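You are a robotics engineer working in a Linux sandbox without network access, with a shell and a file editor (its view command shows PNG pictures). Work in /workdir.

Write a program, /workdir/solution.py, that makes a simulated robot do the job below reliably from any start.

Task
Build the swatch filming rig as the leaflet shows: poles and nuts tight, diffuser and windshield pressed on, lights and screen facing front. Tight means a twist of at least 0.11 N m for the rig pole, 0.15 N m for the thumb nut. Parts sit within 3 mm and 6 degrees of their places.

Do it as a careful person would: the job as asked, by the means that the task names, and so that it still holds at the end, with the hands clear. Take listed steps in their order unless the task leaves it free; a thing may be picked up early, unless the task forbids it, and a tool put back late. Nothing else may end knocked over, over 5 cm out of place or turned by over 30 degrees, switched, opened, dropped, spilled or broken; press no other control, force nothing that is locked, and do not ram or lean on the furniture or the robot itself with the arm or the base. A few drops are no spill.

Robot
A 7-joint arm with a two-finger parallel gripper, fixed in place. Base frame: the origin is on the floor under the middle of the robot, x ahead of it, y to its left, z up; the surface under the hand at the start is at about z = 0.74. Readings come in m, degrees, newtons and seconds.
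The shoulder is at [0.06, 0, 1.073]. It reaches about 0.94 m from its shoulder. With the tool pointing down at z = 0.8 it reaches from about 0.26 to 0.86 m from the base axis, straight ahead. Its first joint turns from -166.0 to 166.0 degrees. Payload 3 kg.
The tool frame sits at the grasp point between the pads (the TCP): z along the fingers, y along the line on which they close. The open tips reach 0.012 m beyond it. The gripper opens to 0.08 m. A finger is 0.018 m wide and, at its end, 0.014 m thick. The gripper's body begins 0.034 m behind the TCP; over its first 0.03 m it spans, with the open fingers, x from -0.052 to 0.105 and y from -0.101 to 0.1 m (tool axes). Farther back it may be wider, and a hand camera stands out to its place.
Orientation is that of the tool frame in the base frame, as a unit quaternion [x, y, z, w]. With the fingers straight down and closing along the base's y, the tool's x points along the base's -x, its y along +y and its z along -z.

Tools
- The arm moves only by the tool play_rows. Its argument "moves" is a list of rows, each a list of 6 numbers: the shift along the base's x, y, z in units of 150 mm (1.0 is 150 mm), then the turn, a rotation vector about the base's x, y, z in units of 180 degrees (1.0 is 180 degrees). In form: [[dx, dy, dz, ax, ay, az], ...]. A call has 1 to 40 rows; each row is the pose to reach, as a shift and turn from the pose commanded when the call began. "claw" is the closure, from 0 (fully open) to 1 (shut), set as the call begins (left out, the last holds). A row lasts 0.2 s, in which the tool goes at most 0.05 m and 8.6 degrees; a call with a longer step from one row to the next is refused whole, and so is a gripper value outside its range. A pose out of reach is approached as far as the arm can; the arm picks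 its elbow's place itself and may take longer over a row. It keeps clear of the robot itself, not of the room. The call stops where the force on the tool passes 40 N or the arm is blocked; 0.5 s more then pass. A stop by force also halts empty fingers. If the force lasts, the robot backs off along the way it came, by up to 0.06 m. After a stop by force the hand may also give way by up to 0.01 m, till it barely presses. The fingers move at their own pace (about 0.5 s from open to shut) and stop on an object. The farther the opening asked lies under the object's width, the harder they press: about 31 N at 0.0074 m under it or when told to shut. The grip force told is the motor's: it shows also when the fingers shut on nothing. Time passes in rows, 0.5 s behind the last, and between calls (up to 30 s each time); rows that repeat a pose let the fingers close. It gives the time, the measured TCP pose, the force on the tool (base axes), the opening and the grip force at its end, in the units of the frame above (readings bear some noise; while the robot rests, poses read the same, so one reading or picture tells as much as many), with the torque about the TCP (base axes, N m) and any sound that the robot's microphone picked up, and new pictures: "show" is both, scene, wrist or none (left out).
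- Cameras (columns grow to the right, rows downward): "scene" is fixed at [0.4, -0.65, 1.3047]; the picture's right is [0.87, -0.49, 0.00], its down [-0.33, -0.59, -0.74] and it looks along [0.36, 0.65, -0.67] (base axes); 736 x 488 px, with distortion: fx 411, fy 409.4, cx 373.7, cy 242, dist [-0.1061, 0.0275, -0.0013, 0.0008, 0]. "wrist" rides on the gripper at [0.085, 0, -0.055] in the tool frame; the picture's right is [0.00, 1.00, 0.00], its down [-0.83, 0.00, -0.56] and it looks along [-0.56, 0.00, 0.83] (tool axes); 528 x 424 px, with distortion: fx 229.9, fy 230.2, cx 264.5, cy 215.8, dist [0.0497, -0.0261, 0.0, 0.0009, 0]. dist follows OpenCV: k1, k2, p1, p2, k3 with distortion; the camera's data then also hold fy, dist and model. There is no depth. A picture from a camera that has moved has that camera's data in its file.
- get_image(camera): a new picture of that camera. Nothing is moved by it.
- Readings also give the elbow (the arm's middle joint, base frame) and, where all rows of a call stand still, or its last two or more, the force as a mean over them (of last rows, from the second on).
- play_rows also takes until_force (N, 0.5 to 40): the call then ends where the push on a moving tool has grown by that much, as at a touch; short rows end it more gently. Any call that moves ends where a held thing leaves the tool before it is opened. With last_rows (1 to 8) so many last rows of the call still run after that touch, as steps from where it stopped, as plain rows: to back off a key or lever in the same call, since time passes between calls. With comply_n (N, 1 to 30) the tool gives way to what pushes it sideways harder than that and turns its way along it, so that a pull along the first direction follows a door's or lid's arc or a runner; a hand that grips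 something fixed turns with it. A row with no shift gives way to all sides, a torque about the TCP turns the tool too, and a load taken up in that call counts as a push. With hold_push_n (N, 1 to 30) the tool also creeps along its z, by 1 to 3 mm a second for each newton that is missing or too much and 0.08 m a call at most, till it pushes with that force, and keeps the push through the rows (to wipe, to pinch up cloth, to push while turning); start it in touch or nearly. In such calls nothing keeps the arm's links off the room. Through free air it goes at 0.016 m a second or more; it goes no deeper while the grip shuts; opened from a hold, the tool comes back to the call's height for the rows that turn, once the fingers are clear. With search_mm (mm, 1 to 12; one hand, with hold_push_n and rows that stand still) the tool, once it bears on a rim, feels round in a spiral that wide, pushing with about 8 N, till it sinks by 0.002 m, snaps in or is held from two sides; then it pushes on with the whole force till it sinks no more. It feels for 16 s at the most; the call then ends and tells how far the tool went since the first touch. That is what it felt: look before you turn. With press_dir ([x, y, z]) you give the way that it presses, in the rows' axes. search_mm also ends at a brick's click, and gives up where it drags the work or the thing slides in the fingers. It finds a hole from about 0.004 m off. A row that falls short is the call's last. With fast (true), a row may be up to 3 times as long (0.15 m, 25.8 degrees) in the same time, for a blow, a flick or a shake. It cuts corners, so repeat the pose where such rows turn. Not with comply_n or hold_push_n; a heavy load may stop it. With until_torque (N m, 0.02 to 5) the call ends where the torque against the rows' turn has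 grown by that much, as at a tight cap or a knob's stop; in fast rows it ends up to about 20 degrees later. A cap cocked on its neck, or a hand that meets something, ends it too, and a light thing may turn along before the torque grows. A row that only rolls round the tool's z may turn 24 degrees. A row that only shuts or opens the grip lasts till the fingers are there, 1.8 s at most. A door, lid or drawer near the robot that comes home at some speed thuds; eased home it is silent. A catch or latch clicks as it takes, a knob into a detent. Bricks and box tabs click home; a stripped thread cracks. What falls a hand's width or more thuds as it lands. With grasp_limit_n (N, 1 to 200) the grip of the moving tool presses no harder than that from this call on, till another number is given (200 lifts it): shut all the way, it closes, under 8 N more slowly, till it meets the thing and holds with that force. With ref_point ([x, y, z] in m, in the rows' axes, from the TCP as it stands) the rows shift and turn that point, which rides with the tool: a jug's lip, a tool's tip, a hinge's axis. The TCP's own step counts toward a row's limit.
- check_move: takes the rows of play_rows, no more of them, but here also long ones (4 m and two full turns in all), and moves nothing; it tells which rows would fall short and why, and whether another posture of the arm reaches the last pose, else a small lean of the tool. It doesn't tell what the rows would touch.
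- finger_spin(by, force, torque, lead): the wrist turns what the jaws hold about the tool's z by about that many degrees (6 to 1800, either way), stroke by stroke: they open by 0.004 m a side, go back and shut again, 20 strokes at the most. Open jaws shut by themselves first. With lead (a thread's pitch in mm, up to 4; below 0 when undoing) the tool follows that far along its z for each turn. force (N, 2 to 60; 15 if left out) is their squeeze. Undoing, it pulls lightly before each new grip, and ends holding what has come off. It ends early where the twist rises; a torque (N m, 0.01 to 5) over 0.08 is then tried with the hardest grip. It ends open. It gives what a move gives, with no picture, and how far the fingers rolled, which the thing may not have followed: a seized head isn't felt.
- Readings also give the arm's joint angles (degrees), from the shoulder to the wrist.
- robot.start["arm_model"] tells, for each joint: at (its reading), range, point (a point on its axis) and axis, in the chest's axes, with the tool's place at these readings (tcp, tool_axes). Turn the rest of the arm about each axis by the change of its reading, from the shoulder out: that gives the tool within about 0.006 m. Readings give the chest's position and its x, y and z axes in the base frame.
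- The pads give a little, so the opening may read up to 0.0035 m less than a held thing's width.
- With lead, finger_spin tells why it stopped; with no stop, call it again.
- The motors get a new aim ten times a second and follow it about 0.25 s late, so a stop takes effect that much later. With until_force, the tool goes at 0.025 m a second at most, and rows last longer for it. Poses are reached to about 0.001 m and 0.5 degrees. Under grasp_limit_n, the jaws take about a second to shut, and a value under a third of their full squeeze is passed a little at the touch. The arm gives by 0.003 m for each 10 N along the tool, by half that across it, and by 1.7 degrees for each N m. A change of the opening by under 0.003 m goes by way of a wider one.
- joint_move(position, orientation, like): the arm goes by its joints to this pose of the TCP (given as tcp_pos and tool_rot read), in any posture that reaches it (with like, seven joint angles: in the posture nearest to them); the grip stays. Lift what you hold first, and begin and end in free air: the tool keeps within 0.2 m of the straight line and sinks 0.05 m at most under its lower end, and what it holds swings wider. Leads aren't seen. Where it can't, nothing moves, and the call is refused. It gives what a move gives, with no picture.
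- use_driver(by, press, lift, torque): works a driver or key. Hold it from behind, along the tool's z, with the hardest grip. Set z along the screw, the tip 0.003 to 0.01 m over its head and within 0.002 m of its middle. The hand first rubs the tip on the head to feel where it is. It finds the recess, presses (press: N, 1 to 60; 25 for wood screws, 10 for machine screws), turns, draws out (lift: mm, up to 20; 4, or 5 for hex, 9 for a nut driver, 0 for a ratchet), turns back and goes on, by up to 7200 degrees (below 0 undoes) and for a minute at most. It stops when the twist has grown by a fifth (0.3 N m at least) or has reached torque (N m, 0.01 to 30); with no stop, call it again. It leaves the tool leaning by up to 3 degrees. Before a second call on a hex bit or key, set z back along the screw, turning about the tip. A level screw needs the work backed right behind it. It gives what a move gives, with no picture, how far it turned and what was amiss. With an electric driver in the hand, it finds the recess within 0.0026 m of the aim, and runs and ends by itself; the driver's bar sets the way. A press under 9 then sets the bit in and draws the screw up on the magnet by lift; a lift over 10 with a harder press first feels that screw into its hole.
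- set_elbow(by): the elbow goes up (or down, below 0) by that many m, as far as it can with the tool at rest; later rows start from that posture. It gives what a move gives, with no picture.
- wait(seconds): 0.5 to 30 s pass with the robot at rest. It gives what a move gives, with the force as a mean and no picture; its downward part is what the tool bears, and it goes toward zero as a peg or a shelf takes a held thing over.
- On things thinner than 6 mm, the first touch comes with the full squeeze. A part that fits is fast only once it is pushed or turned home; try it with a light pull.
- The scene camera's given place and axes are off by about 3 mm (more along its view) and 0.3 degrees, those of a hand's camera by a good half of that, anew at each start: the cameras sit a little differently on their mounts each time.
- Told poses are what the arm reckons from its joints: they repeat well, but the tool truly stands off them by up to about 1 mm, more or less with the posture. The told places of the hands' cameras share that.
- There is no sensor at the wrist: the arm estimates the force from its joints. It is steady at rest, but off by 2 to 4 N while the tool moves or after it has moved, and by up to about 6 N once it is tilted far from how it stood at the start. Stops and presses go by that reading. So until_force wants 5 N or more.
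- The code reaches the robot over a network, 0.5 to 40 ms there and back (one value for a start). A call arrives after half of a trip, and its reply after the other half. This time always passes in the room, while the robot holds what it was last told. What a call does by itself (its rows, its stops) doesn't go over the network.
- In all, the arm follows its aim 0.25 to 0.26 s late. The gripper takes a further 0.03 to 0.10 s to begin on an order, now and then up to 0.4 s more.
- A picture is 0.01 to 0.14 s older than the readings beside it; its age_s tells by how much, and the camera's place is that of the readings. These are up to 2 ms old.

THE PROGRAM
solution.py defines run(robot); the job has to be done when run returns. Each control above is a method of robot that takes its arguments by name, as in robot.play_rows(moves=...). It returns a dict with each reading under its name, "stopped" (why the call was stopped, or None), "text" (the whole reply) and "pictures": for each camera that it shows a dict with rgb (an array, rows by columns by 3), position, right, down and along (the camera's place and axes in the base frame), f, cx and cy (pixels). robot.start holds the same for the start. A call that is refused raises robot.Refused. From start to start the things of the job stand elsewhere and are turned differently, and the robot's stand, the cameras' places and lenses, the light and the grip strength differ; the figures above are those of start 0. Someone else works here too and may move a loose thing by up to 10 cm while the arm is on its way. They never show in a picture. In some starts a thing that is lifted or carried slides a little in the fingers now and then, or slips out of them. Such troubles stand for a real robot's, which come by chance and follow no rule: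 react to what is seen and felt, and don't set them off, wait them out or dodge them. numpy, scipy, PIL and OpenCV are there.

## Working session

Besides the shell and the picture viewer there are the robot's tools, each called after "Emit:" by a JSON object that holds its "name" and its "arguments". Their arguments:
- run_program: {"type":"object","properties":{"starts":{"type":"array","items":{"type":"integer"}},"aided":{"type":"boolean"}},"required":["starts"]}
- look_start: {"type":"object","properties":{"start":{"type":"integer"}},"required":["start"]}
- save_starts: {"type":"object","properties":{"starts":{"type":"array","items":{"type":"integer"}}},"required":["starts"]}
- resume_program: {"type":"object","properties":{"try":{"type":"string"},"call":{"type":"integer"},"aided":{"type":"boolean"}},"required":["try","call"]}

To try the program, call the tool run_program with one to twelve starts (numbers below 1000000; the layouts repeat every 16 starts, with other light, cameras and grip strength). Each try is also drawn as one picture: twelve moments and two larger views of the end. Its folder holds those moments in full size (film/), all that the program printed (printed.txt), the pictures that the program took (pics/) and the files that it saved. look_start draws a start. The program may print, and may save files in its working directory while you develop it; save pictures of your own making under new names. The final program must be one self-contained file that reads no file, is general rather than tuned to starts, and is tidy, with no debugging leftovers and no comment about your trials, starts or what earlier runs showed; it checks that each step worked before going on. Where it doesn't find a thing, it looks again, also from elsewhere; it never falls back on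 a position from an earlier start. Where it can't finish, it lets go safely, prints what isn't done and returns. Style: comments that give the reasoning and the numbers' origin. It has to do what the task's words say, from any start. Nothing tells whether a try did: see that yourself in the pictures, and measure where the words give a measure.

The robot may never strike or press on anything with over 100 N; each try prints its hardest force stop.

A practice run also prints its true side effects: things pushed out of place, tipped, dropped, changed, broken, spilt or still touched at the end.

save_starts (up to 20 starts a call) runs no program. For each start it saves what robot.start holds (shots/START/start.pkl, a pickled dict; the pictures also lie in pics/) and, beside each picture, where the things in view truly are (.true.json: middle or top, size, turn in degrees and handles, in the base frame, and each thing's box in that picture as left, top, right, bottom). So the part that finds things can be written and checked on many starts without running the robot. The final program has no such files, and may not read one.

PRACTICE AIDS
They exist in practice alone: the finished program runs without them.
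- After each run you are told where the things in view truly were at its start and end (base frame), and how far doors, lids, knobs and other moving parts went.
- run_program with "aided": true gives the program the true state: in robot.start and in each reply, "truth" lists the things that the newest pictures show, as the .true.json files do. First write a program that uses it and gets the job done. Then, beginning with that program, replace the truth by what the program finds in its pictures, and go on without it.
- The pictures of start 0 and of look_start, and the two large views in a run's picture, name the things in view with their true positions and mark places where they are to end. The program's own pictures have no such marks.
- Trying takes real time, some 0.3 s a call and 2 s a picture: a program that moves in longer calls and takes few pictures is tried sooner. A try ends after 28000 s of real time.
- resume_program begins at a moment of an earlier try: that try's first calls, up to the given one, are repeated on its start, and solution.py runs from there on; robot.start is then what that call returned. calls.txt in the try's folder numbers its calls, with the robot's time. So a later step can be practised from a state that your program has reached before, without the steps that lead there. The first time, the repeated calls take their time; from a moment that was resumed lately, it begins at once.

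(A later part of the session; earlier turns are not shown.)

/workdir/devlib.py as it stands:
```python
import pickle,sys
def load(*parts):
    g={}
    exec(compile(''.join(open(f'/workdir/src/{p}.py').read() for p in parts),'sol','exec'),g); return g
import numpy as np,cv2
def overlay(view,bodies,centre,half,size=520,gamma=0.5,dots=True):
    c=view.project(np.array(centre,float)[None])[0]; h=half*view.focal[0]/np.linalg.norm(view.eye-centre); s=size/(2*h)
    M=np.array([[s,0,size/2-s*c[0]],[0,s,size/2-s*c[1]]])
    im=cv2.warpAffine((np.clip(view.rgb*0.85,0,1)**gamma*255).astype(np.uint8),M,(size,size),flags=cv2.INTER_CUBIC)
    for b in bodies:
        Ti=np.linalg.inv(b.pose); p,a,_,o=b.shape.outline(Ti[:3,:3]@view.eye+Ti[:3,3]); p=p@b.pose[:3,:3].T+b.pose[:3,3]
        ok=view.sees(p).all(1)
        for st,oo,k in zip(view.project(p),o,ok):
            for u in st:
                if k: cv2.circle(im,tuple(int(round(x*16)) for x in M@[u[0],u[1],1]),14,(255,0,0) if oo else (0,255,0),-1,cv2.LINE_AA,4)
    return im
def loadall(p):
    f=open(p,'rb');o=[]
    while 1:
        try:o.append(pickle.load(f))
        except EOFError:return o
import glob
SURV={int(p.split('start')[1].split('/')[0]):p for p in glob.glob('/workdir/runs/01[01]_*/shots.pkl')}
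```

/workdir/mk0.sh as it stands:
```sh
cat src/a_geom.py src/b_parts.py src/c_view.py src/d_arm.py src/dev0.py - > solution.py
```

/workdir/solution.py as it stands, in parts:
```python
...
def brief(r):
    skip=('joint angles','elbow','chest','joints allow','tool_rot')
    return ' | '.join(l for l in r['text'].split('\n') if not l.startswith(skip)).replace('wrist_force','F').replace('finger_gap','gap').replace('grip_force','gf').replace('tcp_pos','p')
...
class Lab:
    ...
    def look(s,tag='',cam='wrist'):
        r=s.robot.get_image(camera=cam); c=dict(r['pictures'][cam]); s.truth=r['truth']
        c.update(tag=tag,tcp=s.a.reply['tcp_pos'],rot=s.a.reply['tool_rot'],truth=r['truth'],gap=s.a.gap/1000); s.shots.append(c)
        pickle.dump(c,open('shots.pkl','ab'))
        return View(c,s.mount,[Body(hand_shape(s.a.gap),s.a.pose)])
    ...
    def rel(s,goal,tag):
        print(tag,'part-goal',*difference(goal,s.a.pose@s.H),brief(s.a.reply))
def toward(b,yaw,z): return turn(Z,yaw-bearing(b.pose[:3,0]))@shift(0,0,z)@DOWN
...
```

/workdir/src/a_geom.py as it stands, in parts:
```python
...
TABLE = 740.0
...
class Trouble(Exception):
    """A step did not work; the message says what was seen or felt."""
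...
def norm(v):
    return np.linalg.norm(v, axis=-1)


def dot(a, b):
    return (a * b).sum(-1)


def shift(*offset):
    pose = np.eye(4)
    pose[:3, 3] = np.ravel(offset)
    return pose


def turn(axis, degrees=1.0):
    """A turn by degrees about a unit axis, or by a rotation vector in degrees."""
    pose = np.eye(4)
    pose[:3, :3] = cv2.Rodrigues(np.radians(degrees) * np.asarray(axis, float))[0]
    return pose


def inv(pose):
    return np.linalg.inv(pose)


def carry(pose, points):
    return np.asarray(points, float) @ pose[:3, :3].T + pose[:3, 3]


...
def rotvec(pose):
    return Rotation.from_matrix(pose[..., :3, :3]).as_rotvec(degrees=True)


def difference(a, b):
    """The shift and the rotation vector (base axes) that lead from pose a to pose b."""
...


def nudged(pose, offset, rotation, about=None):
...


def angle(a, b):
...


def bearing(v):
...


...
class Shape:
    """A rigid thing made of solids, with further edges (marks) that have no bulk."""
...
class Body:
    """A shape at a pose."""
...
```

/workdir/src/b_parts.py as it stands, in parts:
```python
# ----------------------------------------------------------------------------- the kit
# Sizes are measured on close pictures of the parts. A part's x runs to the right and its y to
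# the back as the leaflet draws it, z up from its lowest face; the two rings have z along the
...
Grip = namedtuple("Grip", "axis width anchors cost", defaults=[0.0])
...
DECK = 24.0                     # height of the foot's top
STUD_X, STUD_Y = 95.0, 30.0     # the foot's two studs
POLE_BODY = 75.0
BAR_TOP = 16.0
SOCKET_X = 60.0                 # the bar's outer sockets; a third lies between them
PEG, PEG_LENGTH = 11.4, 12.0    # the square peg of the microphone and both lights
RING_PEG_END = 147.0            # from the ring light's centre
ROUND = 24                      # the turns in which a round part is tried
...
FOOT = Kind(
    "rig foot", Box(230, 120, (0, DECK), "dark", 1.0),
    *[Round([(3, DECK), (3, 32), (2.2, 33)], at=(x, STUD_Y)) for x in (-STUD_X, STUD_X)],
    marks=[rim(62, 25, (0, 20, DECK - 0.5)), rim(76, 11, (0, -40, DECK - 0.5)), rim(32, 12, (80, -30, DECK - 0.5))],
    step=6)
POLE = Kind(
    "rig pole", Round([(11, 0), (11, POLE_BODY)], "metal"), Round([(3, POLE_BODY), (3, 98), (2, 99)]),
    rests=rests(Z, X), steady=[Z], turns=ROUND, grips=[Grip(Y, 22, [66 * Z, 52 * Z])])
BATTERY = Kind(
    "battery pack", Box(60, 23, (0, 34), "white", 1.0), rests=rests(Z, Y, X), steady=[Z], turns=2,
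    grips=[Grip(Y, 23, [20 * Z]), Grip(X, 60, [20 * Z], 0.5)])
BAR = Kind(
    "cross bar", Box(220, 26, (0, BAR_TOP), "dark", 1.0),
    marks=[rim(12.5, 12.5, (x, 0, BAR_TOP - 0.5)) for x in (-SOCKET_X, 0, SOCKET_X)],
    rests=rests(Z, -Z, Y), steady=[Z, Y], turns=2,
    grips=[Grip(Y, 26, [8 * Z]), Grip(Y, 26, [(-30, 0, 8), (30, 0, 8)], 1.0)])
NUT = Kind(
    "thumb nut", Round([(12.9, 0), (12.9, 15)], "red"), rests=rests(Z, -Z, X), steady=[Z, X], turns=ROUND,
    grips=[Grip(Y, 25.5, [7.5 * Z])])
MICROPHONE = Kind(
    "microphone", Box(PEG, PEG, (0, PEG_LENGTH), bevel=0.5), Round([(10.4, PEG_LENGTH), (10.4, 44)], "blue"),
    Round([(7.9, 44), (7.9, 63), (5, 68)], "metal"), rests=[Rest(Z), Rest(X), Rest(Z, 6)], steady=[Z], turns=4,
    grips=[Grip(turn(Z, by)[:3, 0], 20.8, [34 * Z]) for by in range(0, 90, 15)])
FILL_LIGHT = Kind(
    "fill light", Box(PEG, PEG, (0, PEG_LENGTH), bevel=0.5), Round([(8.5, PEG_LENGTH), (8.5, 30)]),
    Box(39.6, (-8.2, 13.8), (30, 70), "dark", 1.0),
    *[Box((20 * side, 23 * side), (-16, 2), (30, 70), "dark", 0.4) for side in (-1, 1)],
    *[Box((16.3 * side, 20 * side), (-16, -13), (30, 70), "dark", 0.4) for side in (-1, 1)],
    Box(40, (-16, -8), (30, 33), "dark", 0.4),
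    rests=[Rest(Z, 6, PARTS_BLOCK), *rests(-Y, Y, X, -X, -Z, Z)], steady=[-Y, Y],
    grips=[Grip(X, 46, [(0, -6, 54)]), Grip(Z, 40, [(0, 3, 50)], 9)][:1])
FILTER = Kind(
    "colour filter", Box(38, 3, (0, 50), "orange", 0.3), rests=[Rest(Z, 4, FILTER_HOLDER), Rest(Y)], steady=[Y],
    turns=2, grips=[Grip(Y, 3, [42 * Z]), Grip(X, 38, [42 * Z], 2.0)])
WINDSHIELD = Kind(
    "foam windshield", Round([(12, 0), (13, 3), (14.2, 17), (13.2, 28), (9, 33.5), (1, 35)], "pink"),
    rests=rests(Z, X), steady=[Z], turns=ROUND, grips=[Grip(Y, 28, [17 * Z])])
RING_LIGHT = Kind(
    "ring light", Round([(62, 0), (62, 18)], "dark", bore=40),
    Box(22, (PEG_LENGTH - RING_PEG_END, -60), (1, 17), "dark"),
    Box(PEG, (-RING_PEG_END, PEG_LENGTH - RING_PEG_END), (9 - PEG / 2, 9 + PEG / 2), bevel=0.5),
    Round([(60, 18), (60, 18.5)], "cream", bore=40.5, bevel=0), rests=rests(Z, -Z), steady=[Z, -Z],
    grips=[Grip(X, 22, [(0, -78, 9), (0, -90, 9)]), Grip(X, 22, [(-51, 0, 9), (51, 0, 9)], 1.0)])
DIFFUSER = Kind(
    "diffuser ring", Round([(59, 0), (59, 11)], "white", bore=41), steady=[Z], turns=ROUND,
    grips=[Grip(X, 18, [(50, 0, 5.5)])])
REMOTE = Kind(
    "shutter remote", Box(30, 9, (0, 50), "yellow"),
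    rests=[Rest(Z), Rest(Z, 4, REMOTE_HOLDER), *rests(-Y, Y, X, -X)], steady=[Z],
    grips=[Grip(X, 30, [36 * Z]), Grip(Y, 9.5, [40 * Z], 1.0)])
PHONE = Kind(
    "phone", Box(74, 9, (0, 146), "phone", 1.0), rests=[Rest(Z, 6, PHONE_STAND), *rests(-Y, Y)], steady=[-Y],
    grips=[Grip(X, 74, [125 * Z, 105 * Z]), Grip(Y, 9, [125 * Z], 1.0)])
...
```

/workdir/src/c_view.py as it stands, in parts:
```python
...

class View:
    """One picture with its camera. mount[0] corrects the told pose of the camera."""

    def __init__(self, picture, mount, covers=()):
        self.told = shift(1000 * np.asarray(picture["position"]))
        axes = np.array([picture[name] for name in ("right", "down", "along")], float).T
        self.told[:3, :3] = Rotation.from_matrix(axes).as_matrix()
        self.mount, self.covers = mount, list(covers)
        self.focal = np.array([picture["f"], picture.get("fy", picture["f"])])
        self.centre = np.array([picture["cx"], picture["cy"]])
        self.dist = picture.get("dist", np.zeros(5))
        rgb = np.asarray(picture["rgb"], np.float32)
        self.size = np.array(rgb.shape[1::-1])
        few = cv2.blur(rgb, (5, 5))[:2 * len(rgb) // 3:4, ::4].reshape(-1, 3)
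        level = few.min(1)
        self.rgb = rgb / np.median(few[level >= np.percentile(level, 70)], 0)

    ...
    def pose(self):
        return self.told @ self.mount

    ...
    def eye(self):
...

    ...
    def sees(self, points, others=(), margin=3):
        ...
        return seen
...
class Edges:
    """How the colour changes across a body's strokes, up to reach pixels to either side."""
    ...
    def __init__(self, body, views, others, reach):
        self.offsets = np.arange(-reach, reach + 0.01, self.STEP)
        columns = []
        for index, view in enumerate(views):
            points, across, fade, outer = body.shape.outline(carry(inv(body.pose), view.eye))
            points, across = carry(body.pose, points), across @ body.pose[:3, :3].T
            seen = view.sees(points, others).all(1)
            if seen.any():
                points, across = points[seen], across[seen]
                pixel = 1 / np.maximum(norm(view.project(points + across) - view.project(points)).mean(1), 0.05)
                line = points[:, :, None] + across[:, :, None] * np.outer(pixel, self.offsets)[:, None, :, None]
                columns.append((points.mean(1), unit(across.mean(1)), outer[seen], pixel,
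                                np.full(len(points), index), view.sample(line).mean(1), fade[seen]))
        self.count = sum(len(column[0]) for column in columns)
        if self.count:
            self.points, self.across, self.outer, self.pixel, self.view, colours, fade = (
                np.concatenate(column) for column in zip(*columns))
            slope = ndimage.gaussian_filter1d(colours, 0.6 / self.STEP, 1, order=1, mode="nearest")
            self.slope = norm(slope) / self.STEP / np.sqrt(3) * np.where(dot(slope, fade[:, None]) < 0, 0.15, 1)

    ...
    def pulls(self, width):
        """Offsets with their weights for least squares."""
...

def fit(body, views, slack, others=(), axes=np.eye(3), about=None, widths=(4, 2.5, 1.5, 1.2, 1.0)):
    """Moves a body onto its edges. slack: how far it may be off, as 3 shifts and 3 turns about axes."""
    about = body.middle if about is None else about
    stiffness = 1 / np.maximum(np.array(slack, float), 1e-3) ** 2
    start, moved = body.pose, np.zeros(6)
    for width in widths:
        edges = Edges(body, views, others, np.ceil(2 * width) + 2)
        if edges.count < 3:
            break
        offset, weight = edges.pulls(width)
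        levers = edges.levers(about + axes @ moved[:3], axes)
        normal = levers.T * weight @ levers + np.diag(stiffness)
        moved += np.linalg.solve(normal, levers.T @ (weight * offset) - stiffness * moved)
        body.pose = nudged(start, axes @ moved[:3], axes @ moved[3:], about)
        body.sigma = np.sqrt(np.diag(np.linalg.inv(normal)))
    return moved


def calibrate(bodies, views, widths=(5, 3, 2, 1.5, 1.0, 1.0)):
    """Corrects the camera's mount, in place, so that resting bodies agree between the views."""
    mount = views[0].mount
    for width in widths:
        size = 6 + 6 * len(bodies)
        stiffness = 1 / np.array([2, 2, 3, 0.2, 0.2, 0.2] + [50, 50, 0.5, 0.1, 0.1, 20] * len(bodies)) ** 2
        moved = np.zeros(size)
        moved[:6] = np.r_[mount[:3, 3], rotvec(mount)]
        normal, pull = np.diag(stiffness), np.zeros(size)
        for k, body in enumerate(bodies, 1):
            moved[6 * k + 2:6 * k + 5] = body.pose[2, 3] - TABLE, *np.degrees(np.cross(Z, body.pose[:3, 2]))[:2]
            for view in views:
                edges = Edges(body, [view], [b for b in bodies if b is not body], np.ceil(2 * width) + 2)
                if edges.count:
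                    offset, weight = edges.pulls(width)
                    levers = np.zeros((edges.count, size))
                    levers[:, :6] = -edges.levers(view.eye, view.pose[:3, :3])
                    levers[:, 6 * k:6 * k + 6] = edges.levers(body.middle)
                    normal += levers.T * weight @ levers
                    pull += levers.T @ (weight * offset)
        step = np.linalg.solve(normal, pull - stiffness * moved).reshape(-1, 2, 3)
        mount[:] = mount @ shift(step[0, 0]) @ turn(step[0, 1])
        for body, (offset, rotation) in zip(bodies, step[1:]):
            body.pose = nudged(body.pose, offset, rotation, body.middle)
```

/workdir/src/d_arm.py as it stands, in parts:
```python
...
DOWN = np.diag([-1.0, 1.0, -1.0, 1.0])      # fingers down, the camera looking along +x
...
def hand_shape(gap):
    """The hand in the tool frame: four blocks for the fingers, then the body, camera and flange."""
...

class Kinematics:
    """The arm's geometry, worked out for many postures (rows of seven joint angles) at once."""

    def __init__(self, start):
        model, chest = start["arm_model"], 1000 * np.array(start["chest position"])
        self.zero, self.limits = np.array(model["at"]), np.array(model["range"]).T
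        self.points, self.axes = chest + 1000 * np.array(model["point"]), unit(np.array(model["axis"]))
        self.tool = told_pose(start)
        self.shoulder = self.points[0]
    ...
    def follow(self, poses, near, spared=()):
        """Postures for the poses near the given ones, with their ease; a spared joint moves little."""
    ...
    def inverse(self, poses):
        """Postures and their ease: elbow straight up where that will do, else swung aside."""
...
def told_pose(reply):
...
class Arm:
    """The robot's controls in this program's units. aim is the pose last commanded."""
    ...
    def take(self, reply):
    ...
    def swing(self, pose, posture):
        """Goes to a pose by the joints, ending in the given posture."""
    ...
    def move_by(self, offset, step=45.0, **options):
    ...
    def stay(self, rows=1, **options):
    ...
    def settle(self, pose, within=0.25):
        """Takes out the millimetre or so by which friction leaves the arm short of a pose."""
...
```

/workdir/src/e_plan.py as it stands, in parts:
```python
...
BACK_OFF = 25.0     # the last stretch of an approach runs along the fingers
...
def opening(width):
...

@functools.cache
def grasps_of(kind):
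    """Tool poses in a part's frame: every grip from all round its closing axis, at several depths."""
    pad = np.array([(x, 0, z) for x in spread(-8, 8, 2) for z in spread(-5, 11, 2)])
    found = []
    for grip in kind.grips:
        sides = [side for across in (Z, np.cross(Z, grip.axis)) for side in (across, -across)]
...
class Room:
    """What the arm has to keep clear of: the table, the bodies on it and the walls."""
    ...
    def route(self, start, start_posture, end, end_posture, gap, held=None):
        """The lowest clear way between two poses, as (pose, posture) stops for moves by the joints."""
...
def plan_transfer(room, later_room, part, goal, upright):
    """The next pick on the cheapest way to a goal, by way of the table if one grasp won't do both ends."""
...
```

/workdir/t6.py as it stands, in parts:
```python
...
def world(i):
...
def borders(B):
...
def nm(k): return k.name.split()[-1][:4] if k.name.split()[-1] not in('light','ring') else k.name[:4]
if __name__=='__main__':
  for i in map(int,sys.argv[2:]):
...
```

```bash
cd /workdir && python3 - <<'E'
from devlib import *
globals().update(load('a_geom','b_parts','c_view','d_arm','e_plan'))
np.set_printoptions(precision=3,suppress=True,linewidth=200)
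S=loadall(SURV[17])
print({k:v for k,v in S[3].items() if k not in('rgb','truth')})
for c in S[1:9]:
    v=View(c,np.eye(4)); T=told_pose(dict(tcp_pos=c['tcp'],tool_rot=c['rot'])); M=inv(T)@v.told
    print(c['tag'],M[:3,3],rotvec(M))
E
grep -h "fingers roll" runs/009_start1/printed.txt | sed 's/.*gf: [0-9.]* | //' | sort | uniq -c | cut -c1-400; grep -h "heard" runs/*/printed.txt | sed 's/.*heard/heard/' | cut -c1-200| sort | uniq -c; head -30 runs/011_start17/printed.txt | cut -c1-250
```

```text
{'position': array([ 0.203, -0.251,  1.155]), 'right': array([0.776, 0.63 , 0.002]), 'down': array([ 0.521, -0.644,  0.56 ]), 'along': array([ 0.354, -0.434, -0.828]), 'f': 229.9, 'cx': 264.5, 'cy': 215.8, 'fy': 230.2, 'dist': array([ 0.05 , -0.026,  0.   ,  0.001,  0.   ]), 'model': 'radial', 'age_s': 0.041, 'tag': 'around', 'tcp': [0.256, -0.3165, 1.0998], 'rot': [0.43, 0.903, 0.002, 0.0], 'gap': 0.08}
start [ 84.4    -0.031 -54.7  ] [-26.727 -26.718  87.073]
around [ 85.532   0.714 -54.801] [-26.789 -26.82   87.011]
around [ 84.521   0.604 -54.553] [-26.675 -26.834  87.064]
around [ 84.404  -0.439 -54.721] [-26.685 -26.779  86.998]
high [ 85.98   -0.054 -54.789] [-26.83  -26.848  87.065]
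high [ 84.784  -0.755 -54.786] [-26.785 -26.77   87.102]
high [ 84.151  -0.291 -54.868] [-26.782 -26.68   87.02 ]
high [ 85.431   0.996 -54.721] [-26.716 -26.785  87.031]
      1 fingers rolled: 1030.0 | strokes: 7
      1 fingers rolled: 1050.0 | strokes: 7
      3 fingers rolled: 1080.0 | strokes: 7
      1 fingers rolled: 1100.0 | strokes: 7
      1 fingers rolled: 2.0 | strokes: 2 | stopped: the twist at the wrist rose to the torque asked for
      1 fingers rolled: 23.0 | strokes: 2 | stopped: the twist at the wrist rose to the torque asked for
      1 fingers rolled: 371.0 | strokes: 5 | stopped: the twist at the wrist rose to the torque asked for
      1 fingers rolled: 64.0 | strokes: 3 | stopped: the twist at the wrist rose to the torque asked for
      1 heard: snap | stopped in row 16: the force on the tool changed by as much as was asked; the commanded pose now lies on the row's line, as far along as the tool got
around True dq 121 dt 3.7 real 1.1 [ 0.4 -0.1 -0.4  0.1 -0.  -0.  -0.1] [0.1 0.1 0. ] [-0.11  0.2   0.12] None
around True dq 70 dt 2.3 real 0.8 [ 0.8  0.1 -0.7 -0.1 -0.2  0.   0.1] [-0.2  0.   0.2] [-0.21  0.1  -0.13] None
around True dq 70 dt 2.4 real 0.7 [ 2.7  0.1 -2.4 -0.2 -1.4  0.3  1.1] [-0.1 -0.3  0.3] [-0.32 -0.17 -0.05] None
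t: 8.4
tcp_pos: [0.2559, -0.3162, 1.0997]
tool_rot: [-0.165, 0.986, 0.003, -0.001]
wrist_force: [-1.3, -0.4, -1.8]
moment: [-0.12, 0.05, -0.14]
finger_gap: 0.08
grip_force: 0.1
joint angles: [-55.6, -32.6, -2.4, 145.9, -1.4, 66.9, -76.0]
elbow: [-0.0001, 0.0809, 1.384]
chest position: [0.0002, 0.0, 1.0729]
chest axes: [[1.0, 0.0, 0.0], [0.0, 1.0, 0.0], [0.0, 0.0, 1.0]]
high True dq 105 dt 3.2 real 1.1 [-5.4  0.1  5.5 -0.  -0.  -0.   0. ] [-0.4 -0.6  0.5] [ 0.11 -0.01 -0.09] None
high True dq 90 dt 2.8 real 0.9 [-5.2  0.1  5.2 -0.1  0.   0.2 -0.1] [0.3 0.3 0.2] [-0.01 -0.16 -0.02] None
high True dq 90 dt 2.9 real 0.9 [-5.1 -0.1  5.   0.2  0.1 -0.2 -0.2] [0.5 0.4 0.2] [0.01 0.11 0.02] None
high True dq 90 dt 2.9 real 0.9 [-4.8 -0.2  4.9  0.2 -0.  -0.3  0.2] [0.2 0.  0.3] [0.17 0.15 0.22] None
low True dq 27 dt 1.3 real 0.5 [ 0.5 -0.  -0.6  0.1  0.2 -0.2  0. ] [-0.4  0.1 -0.1] [0.17 0.15 0.14] None
low True dq 90 dt 2.9 real 1.0 [-0.5  0.   0.4 -0.1 -0.3  0.1  0.2] [ 0.1  0.5 -0.3] [ 0.11 -0.12  0.14] None
low True dq 90 dt 2.8 real 1.1 [-1.1  0.1  1.2 -0.2 -0.8  0.3  0.6] [-0.2 -0.1 -0.3] [ 0.08 -0.09 -0.02] None
low True dq 91 dt 2.9 real 1.0 [-1.7  0.   1.8  0.  -1.  -0.2  0.4] [-0.3 -0.4  0.2] [ 0.13  0.22 -0.32] None
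mid True dq 90 dt 2.8 real 0.9 [ 5.8 -0.  -5.9  0.1  0.5 -0.2 -0.3] [-0.2  0.2 -0.2] [0.01 0.16 0.22] None
visit microphone True dq 100 dt 3.1 real 1.0 [ 3.1  0.  -3.3 -0.1  0.8 -0.  -0.9] [ 0.26  0.42 -0.1 ] [-0.05  0.15 -0.21] None
visit battery pack True dq 49 dt 2.1 real 0.9 [ 0.9  0.1 -1.3 -0.3  1.   0.3 -0.5] [ 0.01 -0.25  0.  ] [-0.15 -0.06 -0.04] None
visit thumb nut True dq 90 dt 3.2 real 1.0 [-0.6  0.   0.5  0.1  0.5 -0.  -0.6] [ 0.54 -0.1   0.1 ] [-0.11  0.04 -0.14] None
visit foam windshield True dq 48 dt 2.1 real 0.7 [ 0.4  0.1 -0.4 -0.1  0.4  0.  -0.4] [-0.07 -0.17  0.5 ] [-0.22  0.07  0.01] None
visit phone True dq 19 dt 1.3 real 0.5 [-0.   0.2 -0.  -0.4  0.2  0.3 -0.1] [-0.63  0.26  0.4 ] [-0.14 -0.08  0.12] None
visit fill light True dq 34 dt 1.7 real 0.5 [-0.6 -0.1  0.5  0.   0.  -0.1 -0.1] [ 0.56  0.16 -0.4 ] [0.   0.   0.02] None
visit thumb nut True dq 22 dt 1.3 real 0.5 [-0.7  0.   0.8 -0.1  0.4 -0.1 -0.5] [-0.31  0.15  0.1 ] [ 0.03  0.11 -0.18] None
```

```bash
cd /workdir && python3 - <<'E'
from devlib import *
globals().update(load('a_geom','b_parts','c_view','d_arm','e_plan'))
np.set_printoptions(precision=6,suppress=True,linewidth=200)
for st in (17,20,24):
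  S=loadall(SURV[st])
  print(S[3]['position'],S[3]['right'])
  np.set_printoptions(precision=2)
  for c in S[1:20:2]:
    v=View(c,np.eye(4)); T=told_pose(dict(tcp_pos=c['tcp'],tool_rot=c['rot']))
    print(c['tag'],T[:3,3],v.eye-carry(T,(85,0,-55)))
  np.set_printoptions(precision=6)
E
```

```text
[ 0.2031 -0.2507  1.1545] [0.7765 0.6301 0.0018]
start [ 255.8 -316.5 1015.2] [ 0.6  -0.03 -0.3 ]
around [ 256.  -316.5 1099.8] [ 0.77  0.01 -0.45]
high [ 599.4  -82.4 1079.5] [ 0.98 -0.08 -0.21]
high [ 598.5  -83.4 1079.8] [ 0.8  -0.41 -0.13]
low [599.4 -83.1 880.1] [ 0.97 -0.03 -0.28]
low [599.2 -82.9 880.3] [ 1.15 -0.37 -0.23]
mid [ 599.2  -83.2 1000.2] [ 0.95 -0.36 -0.38]
visit battery pack [ 629.2 -465.7  980. ] [ 1.06 -0.14 -0.22]
visit foam windshield [ 565.4 -301.1  979.5] [ 0.95 -0.42 -0.3 ]
visit fill light [ 523.5 -235.4  980.4] [ 0.83 -0.13 -0.7 ]
[0.2227 0.3648 1.155 ] [-0.8548  0.519   0.0044]
start [ 265.8  437.8 1073.7] [ 0.79 -0.57 -0.37]
around [ 265.9  437.9 1100.4] [ 0.5  -0.29 -0.53]
high [ 470.   152.6 1080.4] [ 1.24 -0.12 -0.18]
high [ 469.6  152.9 1080. ] [ 0.73 -0.06 -0.23]
low [470.2 153.9 879.7] [ 1.   -0.49 -0.16]
low [470.4 153.3 879.9] [ 0.66 -0.43 -0.22]
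mid [ 469.9  152.8 1000.4] [ 0.93 -0.36  0.  ]
visit foam windshield [573.8 115.1 979.5] [ 0.49 -0.67 -0.48]
visit phone [775.2 257.6 979.6] [ 0.57 -0.32 -0.24]
visit fill light [581.8 225.  980.4] [ 0.62 -0.37 -0.4 ]
[ 0.3613 -0.1752  1.1543] [0.4312 0.9022 0.0018]
start [ 437.2 -211.2 1012.4] [ 0.5 -0.5 -0.4]
around [ 437.4 -211.7 1099.8] [ 0.72 -0.07 -0.37]
high [ 612.3  -38.8 1079.9] [ 0.97 -0.72 -0.19]
high [ 612.2  -39.2 1079.7] [ 0.81 -0.42  0.01]
low [612.6 -39.3 879.5] [ 0.89 -0.45 -0.34]
low [611.4 -39.1 879.9] [ 1.45 -0.27 -0.51]
mid [ 612.   -38.9 1000.3] [ 1.24 -0.56 -0.31]
visit foam windshield [ 414.2 -243.6  980.1] [ 1.23 -0.24 -0.33]
visit fill light [ 514.4 -209.6  979.7] [ 0.85 -0.72  0.01]
visit thumb nut [ 438.4 -161.8  979.9] [ 0.58 -0.45 -0.46]
```

```bash
cd /workdir && cat > t8.py <<'E'
from devlib import *
globals().update(load('a_geom','b_parts','c_view','d_arm','e_plan'))
np.set_printoptions(precision=2,suppress=True,linewidth=200)
for st in sorted(SURV):
  S=[c for c in loadall(SURV[st]) if c['tag'] in('high','low')]
  t=[t for c in S for t in c['truth'] if t['name']=='rig foot'][-1]
  out=[st]
  for mode in(0,1):
    m=np.eye(4); V=[]; off=[]
    for c in S:
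        T=told_pose(dict(tcp_pos=c['tcp'],tool_rot=c['rot'])); v=View(c,m,[Body(hand_shape(80),T)]); off.append(v.eye-carry(T,(85,0,-55)))
        if mode: v.told[:3,3]=carry(T,(85,0,-55))
        V.append(v)
    f=Body(FOOT,shift(1000*np.array(t['centre']))@turn(Z,t['yaw'])@shift(-FOOT.middle)); f.pose[2,3]=740; p0=f.pose.copy()
    calibrate([f],V)
    d=np.array([fit(Body(FOOT,f.pose),[v],(2,2,0,0,0,0),widths=(1.5,1,1))[:2] for v,c in zip(V,S) if c['tag']=='low'])
    out+=['|',m[:3,3],(f.pose-p0)[:3,3],'res %.2f'%np.sqrt((d**2).mean())]
  print(*out,'off',np.mean(off,0),np.std(off,0))
E
python3 t8.py
```

```text
16 | [0. 0. 0.] [0. 0. 0.] res 0.00 | [0. 0. 0.] [0. 0. 0.] res 0.00 off [ 1.21 -0.32 -0.21] [0.14 0.13 0.11]
17 | [0. 0. 0.] [0. 0. 0.] res 0.00 | [0. 0. 0.] [0. 0. 0.] res 0.00 off [ 0.95 -0.16 -0.26] [0.11 0.26 0.07]
18 | [0. 0. 0.] [0. 0. 0.] res 0.00 | [0. 0. 0.] [0. 0. 0.] res 0.00 off [-0.76  0.07 -0.24] [0.14 0.12 0.19]
19 | [0. 0. 0.] [0. 0. 0.] res 0.00 | [0. 0. 0.] [0. 0. 0.] res 0.00 off [ 1.18  0.37 -0.48] [0.13 0.08 0.13]
20 | [0. 0. 0.] [0. 0. 0.] res 0.00 | [0. 0. 0.] [0. 0. 0.] res 0.00 off [ 0.9  -0.33 -0.31] [0.17 0.16 0.21]
21 | [0. 0. 0.] [0. 0. 0.] res 0.00 | [0. 0. 0.] [0. 0. 0.] res 0.00 off [-0.78  0.05 -0.32] [0.12 0.14 0.13]
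22 | [0. 0. 0.] [0. 0. 0.] res 0.00 | [0. 0. 0.] [0. 0. 0.] res 0.00 off [-0.91 -0.88 -0.38] [0.14 0.16 0.15]
23 | [0. 0. 0.] [0. 0. 0.] res 0.00 | [0. 0. 0.] [0. 0. 0.] res 0.00 off [-0.63 -0.62 -0.3 ] [0.12 0.22 0.13]
24 | [0. 0. 0.] [0. 0. 0.] res 0.00 | [0. 0. 0.] [0. 0. 0.] res 0.00 off [ 0.97 -0.49 -0.23] [0.2  0.2  0.14]
25 | [0. 0. 0.] [0. 0. 0.] res 0.00 | [0. 0. 0.] [0. 0. 0.] res 0.00 off [ 0.93  0.71 -0.48] [0.15 0.08 0.08]
26 | [0. 0. 0.] [0. 0. 0.] res 0.00 | [0. 0. 0.] [0. 0. 0.] res 0.00 off [-1.13 -0.13 -0.34] [0.14 0.08 0.13]
28 | [0. 0. 0.] [0. 0. 0.] res 0.00 | [0. 0. 0.] [0. 0. 0.] res 0.00 off [ 0.98 -0.04 -0.41] [0.14 0.12 0.13]
29 | [0. 0. 0.] [0. 0. 0.] res 0.00 | [0. 0. 0.] [0. 0. 0.] res 0.00 off [-0.94 -0.53 -0.18] [0.19 0.26 0.11]
30 | [0. 0. 0.] [0. 0. 0.] res 0.00 | [0. 0. 0.] [0. 0. 0.] res 0.00 off [-0.87  0.49 -0.34] [0.24 0.12 0.24]
```

```bash
cd /workdir && sed -i 's/Body(hand_shape(80),T)/Body(Shape(*hand_shape(80).solids[:6],step=100),T)/' t8.py && python3 t8.py
```

```text
16 | [0.84 1.06 1.96] [ 0.75 -0.43  0.  ] res 0.13 | [0.65 0.85 2.07] [-0.39 -0.1   0.02] res 0.07 off [ 1.21 -0.32 -0.21] [0.14 0.13 0.11]
17 | [-0.01  1.39 -0.02] [ 0.56 -0.18 -0.06] res 0.14 | [0.01 1.37 0.39] [-0.41 -0.15 -0.05] res 0.13 off [ 0.95 -0.16 -0.26] [0.11 0.26 0.07]
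18 | [1.28 1.97 0.01] [-0.83  0.98 -0.05] res 0.08 | [1.13 1.83 0.1 ] [-0.03  0.99 -0.05] res 0.17 off [-0.76  0.07 -0.24] [0.14 0.12 0.19]
19 | [ 0.58 -0.15 -0.16] [0.9  0.41 0.02] res 0.18 | [ 0.61 -0.45  0.15] [-0.27  0.    0.03] res 0.17 off [ 1.18  0.37 -0.48] [0.13 0.08 0.13]
20 | [ 2.4  -0.68  2.81] [ 0.72 -0.53  0.1 ] res 0.11 | [ 2.07 -0.88  3.23] [-0.13 -0.19  0.08] res 0.08 off [ 0.9  -0.33 -0.31] [0.17 0.16 0.21]
21 | [ 1.02  0.38 -0.13] [-0.44  0.01 -0.03] res 0.10 | [1.   0.33 0.11] [ 0.35  0.02 -0.  ] res 0.16 off [-0.78  0.05 -0.32] [0.12 0.14 0.13]
22 | [ 0.56 -0.6   2.32] [-0.26 -0.23  0.05] res 0.14 | [ 0.39 -0.77  2.53] [0.6  0.67 0.07] res 0.17 off [-0.91 -0.88 -0.38] [0.14 0.16 0.15]
23 | [ 0.56 -1.04 -0.4 ] [-0.78 -1.23  0.03] res 0.24 | [ 0.37 -0.97 -0.11] [-0.13 -0.57  0.02] res 0.26 off [-0.63 -0.62 -0.3 ] [0.12 0.22 0.13]
24 | [-0.58  0.68 -3.6 ] [ 1.27 -0.44 -0.11] res 0.17 | [-1.07  0.77 -3.4 ] [ 0.25  0.03 -0.1 ] res 0.10 off [ 0.97 -0.49 -0.23] [0.2  0.2  0.14]
25 | [ 0.77  0.15 -2.31] [-0.59  1.29 -0.06] res 0.20 | [ 0.79 -0.48 -2.01] [-1.49  0.58 -0.03] res 0.20 off [ 0.93  0.71 -0.48] [0.15 0.08 0.08]
26 | [ 0.54  1.27 -2.91] [-1.53  0.93 -0.12] res 0.14 | [ 0.62  1.28 -2.67] [-0.34  1.11 -0.12] res 0.11 off [-1.13 -0.13 -0.34] [0.14 0.08 0.13]
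28 | [-1.31  1.31 -1.63] [ 0.89  0.1  -0.08] res 0.12 | [-1.49  0.91 -1.3 ] [-0.1   0.13 -0.06] res 0.06 off [ 0.98 -0.04 -0.41] [0.14 0.12 0.13]
29 | [-0.39 -0.55 -1.8 ] [-0.07 -0.78 -0.03] res 0.13 | [ 0.26 -0.52 -1.74] [ 0.82 -0.19 -0.01] res 0.08 off [-0.94 -0.53 -0.18] [0.19 0.26 0.11]
30 | [-0.8  -0.77 -5.95] [-0.78  0.24 -0.11] res 0.06 | [-0.82 -1.17 -5.7 ] [ 0.23 -0.27 -0.08] res 0.09 off [-0.87  0.49 -0.34] [0.24 0.12 0.24]
```

```bash
cd /workdir && python3 - <<'E'
import re
p='src/c_view.py'; s=open(p).read()
a=s.index('class View:'); b=s.index('        self.focal =')
s=s[:a]+'''class Mount:
    """Where a camera sits on its carrier (the tool or the base): as told, and the error found in that."""

    def __init__(self, picture, carrier):
        told = shift(1000 * np.asarray(picture["position"]))
        axes = np.array([picture[name] for name in ("right", "down", "along")], float).T
        told[:3, :3] = Rotation.from_matrix(axes).as_matrix()
        self.told, self.error = inv(carrier) @ told, np.eye(4)


class View:
    """One picture. Its place is reckoned from the tool's pose, so that eye and hand share one error."""

    def __init__(self, picture, mount, carrier, covers=()):
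        self.mount, self.carrier, self.covers = mount, carrier, list(covers)
'''+s[b:]
s=s.replace("return self.told @ self.mount","return self.carrier @ self.mount.told @ self.mount.error")
a=s.index('def fit('); b=s.index('def calibrate')
s=s[:a]+'''def fit(bodies, views, slack, others=(), axes=np.eye(3), about=None, widths=(4, 2.5, 1.5, 1.2, 1.0)):
    """Moves bodies as one onto their edges; returns how far they went, and how sure that is.

    slack says how far they may be off. All three are 3 shifts and 3 turns along the given axes.
    """
    about = np.mean([body.middle for body in bodies], 0) if about is None else about
    normal = prior = np.diag(1 / np.maximum(np.array(slack, float), 1e-3) ** 2)
    starts, moved = [body.pose for body in bodies], np.zeros(6)
    for width in widths:
        normal, pull = prior.copy(), -prior @ moved
        for body in bodies:
            edges = Edges(body, views, [*bodies, *others], np.ceil(2 * width) + 2)
            if edges.count:
                offset, weight = edges.pulls(width)
                levers = edges.levers(about + axes @ moved[:3], axes)
                normal += levers.T * weight @ levers
                pull += levers.T @ (weight * offset)
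        moved += np.linalg.solve(normal, pull)
        for body, start in zip(bodies, starts):
            body.pose = nudged(start, axes @ moved[:3], axes @ moved[3:], about)
    return moved, np.sqrt(np.diag(np.linalg.inv(normal)))


'''+s[b:]
s=s.replace("mount = views[0].mount\n","mount = views[0].mount.error\n").replace("Edges(body, [view], [b for b in bodies if b is not body], np","Edges(body, [view], bodies, np")
s=s.replace("seen = view.sees(points, others).all(1)","seen = view.sees(points, [other for other in others if other is not body]).all(1)")
open(p,'w').write(s)
p='src/d_arm.py'; s=open(p).read()
s=s.replace('''class Kinematics:''','''@functools.cache
def hand_in_view(gap):
    return Shape(*hand_shape(gap).solids[:6], step=100)


class Kinematics:''')
open(p,'w').write(s)
p='src/b_parts.py'; s=open(p).read()
s=s.replace("grips=[Grip(X, 46, [(0, -6, 54)]), Grip(Z, 40, [(0, 3, 50)], 9)][:1])","grips=[Grip(X, 46, [(0, -6, 54)])])")
s+='''
# One step of the leaflet. seat: the part's place in the foot's frame. guides: what it has to
# meet. entry: how far it slides from the first touch to its seat. torque: how tight, in N m.
Step = namedtuple("Step", "name kind seat guides entry torque", defaults=[0.0])
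BAR_SEAT = shift(0, STUD_Y, DECK + POLE_BODY)
SOCKET = BAR_SEAT @ shift(0, 0, BAR_TOP - PEG_LENGTH)
RING_SEAT = SOCKET @ shift(0, 9, RING_PEG_END) @ turn(X, 90)
# Within a panel of the leaflet the low part comes first, as the tall ones would be in the hand's way.
STEPS = [
    Step("battery pack", BATTERY, shift(0, 20, 10), ["foot"], 14),
    Step("left pole", POLE, shift(-STUD_X, STUD_Y, DECK), ["foot"], 9, 0.2),
    Step("right pole", POLE, shift(STUD_X, STUD_Y, DECK), ["foot"], 9, 0.2),
    Step("cross bar", BAR, BAR_SEAT, ["left pole", "right pole"], 24),
    Step("left nut", NUT, BAR_SEAT @ shift(-STUD_X, 0, BAR_TOP), ["left pole", "cross bar"], 8, 0.23),
    Step("right nut", NUT, BAR_SEAT @ shift(STUD_X, 0, BAR_TOP), ["right pole", "cross bar"], 8, 0.23),
    Step("fill light", FILL_LIGHT, SOCKET @ shift(SOCKET_X, 0, 0), ["cross bar"], PEG_LENGTH),
    Step("microphone", MICROPHONE, SOCKET @ shift(-SOCKET_X, 0, 0), ["cross bar"], PEG_LENGTH),
    Step("colour filter", FILTER, SOCKET @ shift(SOCKET_X, -10.5, 33), ["fill light"], 37),
    Step("windshield", WINDSHIELD, SOCKET @ shift(-SOCKET_X, 0, 44), ["microphone"], 24),
    Step("ring light", RING_LIGHT, RING_SEAT, ["cross bar"], PEG_LENGTH),
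    Step("diffuser", DIFFUSER, RING_SEAT @ shift(0, 0, 18.5), ["ring light"], 4),
    Step("shutter remote", REMOTE, shift(80, -30, 10), ["foot"], 14),
    Step("phone", PHONE, shift(0, -40, 6), ["foot"], 18)]
'''
open(p,'w').write(s)
E
cat > src/g_build.py <<'E'


# ----------------------------------------------------------------------------- the work

class Builder:
    def __init__(self, robot):
        self.robot, self.arm, self.kinematics = robot, Arm(robot), Kinematics(robot.start)
        self.mount = Mount(robot.start["pictures"]["wrist"], self.arm.pose)
        self.foot, self.loose, self.fixtures, self.done = None, [], [], []
        self.borders, self.clutter = [], np.zeros((0, 3))
        self.held, self.width = None, 0

    def rig(self, steps=None):
        seats = [("foot", FOOT, np.eye(4))] + [step[:3] for step in (self.done if steps is None else steps)]
        return {name: Body(kind, self.foot.pose @ seat) for name, kind, seat in seats}

    def bodies(self, *without):
        return [body for body in [*self.rig().values(), *self.loose, *self.fixtures] if body not in without]

    def room(self, *without):
        return Room(self.kinematics, self.bodies(*without), self.borders, self.clutter)

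    def look(self):
        picture = self.robot.get_image(camera="wrist")["pictures"]["wrist"]
        riders = [Body(hand_in_view(round(self.arm.gap)), np.eye(4))] + [self.held] * bool(self.held)
        return View(picture, self.mount, self.arm.pose, [Body(b.shape, self.arm.pose @ b.pose) for b in riders])

    def check(self, arrived):
        if self.held and self.arm.gap < max(self.width - 6, 1.2):
            kind, self.held = self.held.shape, None
            raise Trouble(f"the {kind.name} slipped out of the fingers")
        if not arrived:
            raise Trouble(f"the arm fell short ({self.arm.reply['stopped']})")

    def travel(self, pose, posture):
        arm = self.arm
        posture = self.kinematics.follow(pose, posture)[0][0]
        stops = self.room().route(arm.pose, arm.joints, pose, posture, round(arm.gap), self.held)
        if stops is None:
            raise Trouble("there is no clear way for the arm")
        for stop in stops:
            self.check(arm.swing(*stop))

    def move(self, pose, step=30.0, **options):
        self.check(self.arm.move(pose, step, **options))

    def pick(self, part, plan):
        arm, views = self.arm, []
        slack = (3, 3, 0.4, 0, 0, 3 * (len(part.shape.alike) < ROUND))
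        arm.stay(gap=opening(plan.width))
        self.travel(shift(50 * Z) @ part.pose @ plan.grasp @ shift(-BACK_OFF * Z), plan.posture)
        for back, options in ((BACK_OFF, {}), (0, dict(until_force=8, step=5))):
            views.append(self.look())
            self.confirm(part, views[-1])
            fit([part], views, slack, self.bodies())
            arm.move(part.pose @ plan.grasp @ shift(-back * Z), **options)
        views.append(self.look())
        self.confirm(part, views[-1])
        fit([part], views, slack, self.bodies())
        arm.settle(part.pose @ plan.grasp, 0.6)
        arm.stay(gap=0)
        if not -4.5 < arm.gap - plan.width < 1.5 or arm.gap < 1.2:
            self.let_go(plan.width)
            raise Trouble(f"the fingers shut to {arm.gap:.1f} mm on the {part.shape.name}")
        # The pads centre and align the part; it keeps only its errors within their plane.
        error = inv(arm.pose) @ part.pose @ plan.grasp
        self.held = Body(part.shape, shift(error[:3, 3] * (X + Z)) @ turn(rotvec(error) * Y) @ inv(plan.grasp))
        self.width, self.bias = plan.width, np.zeros(6)
        self.loose.remove(part)
        self.bias = self.seen_in_hand(self.look())
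        self.move(shift(35 * Z) @ arm.aim, 9)

    def seen_in_hand(self, view):
        """By how much the held part seems to be off its place in the hand, in the tool's axes."""
        hand, part = view.covers
        view.covers = [hand]
        moved = fit([Body(part.shape, hand.pose @ self.held.pose)], [view], (2, 0.3, 2, 0.2, 2, 0.2), self.bodies(),
                    hand.pose[:3, :3], hand.pose[:3, 3])[0]
        view.covers = [hand, part]
        return moved - self.bias

    def let_go(self, width):
        arm, self.held = self.arm, None
        arm.stay(gap=opening(width))
        views = [self.look()]
        arm.move(arm.aim @ shift(-BACK_OFF * Z), 13)
        views.append(self.look())
        arm.move_by(50 * Z)
        return views + [self.look()]

    def aim_at(self, goal):
        """Of the turns in which the held part fits its goal, the handiest, with the arm's posture."""
        goals = goal @ self.held.shape.alike
        costs, postures = self.room().costs(goals @ inv(self.held.pose), opening(self.width))
        if np.isinf(costs.min()):
            raise Trouble(f"the {self.held.shape.name} can't be placed as it is held")
        return goals[costs.argmin()], postures[costs.argmin()]

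    def insert(self, step):
        arm, views = self.arm, []
        goal, posture = self.aim_at(self.foot.pose @ step.seat)
        out = goal[:3, 2] if step.kind is DIFFUSER else Z

        def tool(height):
            return shift(height * out) @ goal @ inv(self.held.pose)

        def height():
            return dot((arm.pose @ self.held.pose - goal)[:3, 3], out)

        self.travel(tool(step.entry + 45), posture)
        views.append(self.look())
        self.move(tool(step.entry + 10))
        views.append(self.look())
        self.seen_in_hand(views[0]), self.seen_in_hand(views[1])
        rig = self.rig()
        guides = [rig[name] for name in step.guides]
        seat = inv(guides[0].pose) @ goal
        fit(list(rig.values()), views, (3, 3, 0.5, 0.05, 0.05, 2), self.loose)
        self.foot.pose = shift(*rig["foot"].pose[:2, 3], TABLE) @ turn(Z, bearing(rig["foot"].pose[:3, 0]))
        fit(guides, views, (0.5, 0.5, 0.1, 0, 0, 0.5), [*rig.values(), *self.loose], widths=(1.5, 1.2, 1))
        goal = guides[0].pose @ seat
        self.move(tool(step.entry + 3), 5)
        arm.settle(tool(step.entry + 3))
        self.note("over", goal)
        arm.move_by(-(step.entry + 3 + 8) * out, 1.2, until_force=6)
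        self.note("down", goal)
        if height() > max(step.entry - 1.5, 5):
            raise Trouble(f"the {step.name} stopped {height():.1f} mm short of its seat")
        if step.torque:
            for _ in range(6):
                arm.take(self.robot.finger_spin(by=1500, force=20, torque=step.torque, lead=1.0))
                arm.aim = arm.pose
                self.note("spin", goal)
                if arm.reply["stopped"]:
                    break
        views = self.let_go(self.width)
        self.note("left", goal)
        fit([Body(step.kind, goal)], views, (2, 2, 2, 2, 2, 2), [*rig.values(), *self.loose])
        self.done.append(step)

    def set_down(self, target):
        arm, kind = self.arm, self.held.shape
        target, posture = self.aim_at(target)
        tool = target @ inv(self.held.pose)
        self.travel(shift(45 * Z) @ tool, posture)
        self.seen_in_hand(self.look())
        self.move(shift(3 * Z) @ tool, 15)
        arm.move_by(-4 * Z, 1, until_force=5)
        self.note("set", target)
        self.loose.append(Body(kind, target))
        self.let_go(self.width)

    def do(self, step):
        while step.name not in self.rig():
            goal = self.foot.pose @ step.seat
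            parts = [part for part in self.loose if part.shape is step.kind]
            plans = [plan_transfer(room, room, part, goal, bool(step.torque))
                     for part in parts for room in [self.room(part)]]
            part, plan = min(zip(parts, plans), key=lambda option: option[1].cost)
            if np.isinf(plan.cost):
                raise Trouble(f"the hand can't get at the {step.name} or its place")
            self.pick(part, plan)
            self.insert(step) if plan.target is None else self.set_down(plan.target)
E
cat > src/dev1.py <<'E'

import pickle,time,traceback,os
np.set_printoptions(precision=2,suppress=True,linewidth=200)
KINDS={k.name:k for k in list(globals().values()) if isinstance(k,Kind)}
SHAPES={n:k for n,k in list(globals().items()) if isinstance(k,Shape) and n.isupper()}
NAME={id(k):n for n,k in SHAPES.items()}
def brief(r):
    skip=('joint angles','elbow','chest','joints allow','tool_rot','moment','grip_force')
    return ' | '.join(l[:110] for l in r['text'].split('\n') if not l.startswith(skip)).replace('wrist_force','F').replace('finger_gap','gap').replace('tcp_pos','p').replace('the force on the tool changed by as much as was asked; the commanded pose now lies on the','FORCE')
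class Spy:
    def __init__(s,robot): s.r=robot; s.start=robot.start; s.Refused=robot.Refused; s.n=0; s.truth=robot.start.get('truth') or []; s.pic=None
    def __getattr__(s,n):
        def call(**k):
            s.n+=1; r=getattr(s.r,n)(**k)
            if n=='get_image': s.truth=r.get('truth') or []; s.pic=r['pictures'][k['camera']]
            elif r['stopped'] or 'heard' in r['text'] or 'reach' in r['text']: print('   !',s.n,n,brief(r))
            return r
        return call
def true_body(t):
    k=KINDS[t['name']]; return Body(k,shift(1000*np.array(t['centre']))@turn(Z,t['yaw'])@shift(-k.middle))
_fit=fit
def fit(bodies,views,*a,**k):
    m,s=_fit(bodies,views,*a,**k); print('   fit',[NAME[id(b.shape)] for b in bodies][:2],len(views),m,'sd',s); return m,s
class Dev(Builder):
    def look(s):
        v=super().look(); c=dict(s.robot.pic); c.update(n=s.robot.n,tool=s.arm.pose,gap=s.arm.gap,truth=s.robot.truth,mount=s.mount.told@s.mount.error,held=s.held and (NAME[id(s.held.shape)],s.held.pose),bodies=[(NAME[id(b.shape)],b.pose) for b in s.bodies()] if s.foot else [])
        pickle.dump(c,open('shots.pkl','ab'))
        if s.held:
            b=Body(s.held.shape,s.arm.pose@s.held.pose); t=s.near(b)
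            if t: print('   look',s.robot.n,'held true-est (tool axes)',(1000*np.array(t['centre'])-b.middle)@s.arm.pose[:3,:3],'tilt',t['tilt'],'est %.0f'%angle(b.pose[:3,2],Z),'gap',s.arm.gap)
        return v
    def near(s,b):
        T=[t for t in s.robot.truth if t['name']==b.shape.name]
        return min(T,key=lambda t:norm(1000*np.array(t['centre'])-b.middle)) if T else None
    def note(s,tag,goal):
        if s.held: s.kind=s.held.shape; print('  ',tag,s.robot.n,'part-goal',*difference(goal,s.arm.pose@s.held.pose),brief(s.arm.reply))
        if tag in('over','down','set'): s.look()
        if tag!='spin':
            b=Body(s.kind,goal); t=s.near(b); f=s.near(s.foot)
            if t: print('  ',tag,'true-goal',1000*np.array(t['centre'])-b.middle,t['yaw'],t['tilt'],f and ('foot',1000*np.array(f['centre'])-s.foot.middle,f['yaw'],f['tilt']))
    def confirm(s,part,view):
        t=s.near(part)
        if t and 5<norm(1000*np.array(t['centre'])-part.middle)<120: part.pose=true_body(t).pose; raise Trouble('moved')
    def pick(s,part,plan):
        T=part.pose@plan.grasp; print(' pick',part.shape.name,s.robot.n,'cost %.1f tilt %.0f w %.0f'%(plan.cost,angle(T[:3,2],-Z),plan.width),plan.grasp[:3,3],plan.posture.round(),plan.target is not None and plan.target[:3,3],time.ctime()[11:19])
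        super().pick(part,plan)
    def travel(s,pose,posture):
        n=s.robot.n; super().travel(pose,posture); print('   travel',s.robot.n-n,'legs',pose[:3,3],s.arm.joints)
    def save(s):
        pickle.dump(dict(n=s.robot.n,told=s.mount.told,error=s.mount.error,foot=s.foot.pose,loose=[(NAME[id(b.shape)],b.pose) for b in s.loose],fix=[(NAME[id(b.shape)],b.pose) for b in s.fixtures],done=[d.name for d in s.done],borders=s.borders,clutter=s.clutter,aim=s.arm.aim,kin=s.kinematics.__dict__),open('state%d.pkl'%s.robot.n,'wb'))
    def restore(s,p):
        d=pickle.load(open(p,'rb')); s.robot.n=d['n']; s.mount.told,s.mount.error=d['told'],d['error']; s.foot=Body(FOOT,d['foot']); s.arm.aim=d['aim']; s.kinematics.__dict__=d['kin']
        s.loose=[Body(SHAPES[n],p) for n,p in d['loose']]; s.fixtures=[Body(SHAPES[n],p) for n,p in d['fix']]; s.done=[t for t in STEPS if t.name in d['done']]; s.borders,s.clutter=d['borders'],d['clutter']
    def fake_survey(s):
        W=pickle.load(open('/workdir/worlds2.pkl','rb')); T=[t for t in s.robot.truth if t['name'] in KINDS]
        i=min(W,key=lambda i:sum(min([norm(Body(SHAPES[n],p).middle-1000*np.array(t['centre'])) for n,p in W[i][0] if SHAPES[n] is KINDS[t['name']]]) for t in T)); print('layout',i)
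        B=[Body(SHAPES[n],p) for n,p in W[i][0]]; s.borders=W[i][1]
        s.foot=[b for b in B if b.shape is FOOT][0]; s.loose=[b for b in B if isinstance(b.shape,Kind) and b is not s.foot]; s.fixtures=[b for b in B if not isinstance(b.shape,Kind)]
        V=[]; f=s.foot.middle; b=bearing(f)
        for z,ys in((1060,(180,90,0,-90)),(900,(-90,0,90,180))):
            for y in ys:
                T=shift(*(f[:2]*min(1,640/norm(f[:2]))),z)@turn(Z,b+y)@DOWN; q,e=s.kinematics.inverse(T)
                if e[0]>0.05: Builder.travel(s,T,q[0]); V.append(s.look())
        calibrate([s.foot],V); print('mount',s.mount.error[:3,3],rotvec(s.mount.error),s.foot.pose[:3,3])
def run(robot):
    robot=Spy(robot)
    if RESUME: robot.start={**pickle.load(open('/workdir/shots/0/start.pkl','rb')),**{k:v for k,v in robot.start.items() if k!='pictures'}}
    b=Dev(robot)
    try:
        b.restore(RESUME) if RESUME else b.fake_survey()
        for step in STEPS:
            if step.name in b.rig() or step.name in SKIP: continue
            b.save(); print('STEP',step.name,robot.n,b.arm.reply['t'],time.ctime()[11:19],flush=True)
            for k in range(3):
                try: b.do(step); break
                except Trouble as t:
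                    print('TROUBLE',t)
                    if str(t)!='moved': raise
    except Exception: print(traceback.format_exc())
    print(' '*2500)
RESUME=None; SKIP=()
E
cat > mk1.sh <<'E'
cat src/a_geom.py src/b_parts.py src/c_view.py src/d_arm.py src/e_plan.py src/g_build.py src/dev1.py - > solution.py
E
python3 - <<'E'
import sys; sys.argv=['x']
exec(open('/workdir/t6.py').read().replace("__name__=='__main__'","0"))
N={id(k):n for n,k in list(globals().items()) if isinstance(k,Shape) and n.isupper()}
o={}
for i in W:
    try: B=world(i); o[i]=([(N[id(b.shape)],b.pose) for b in B],borders(B))
    except Exception as e: print(i,e)
pickle.dump(o,open('/workdir/worlds2.pkl','wb'))
E
sh mk1.sh </dev/null; python3 -c "import solution"
```

```text
(no output)
```

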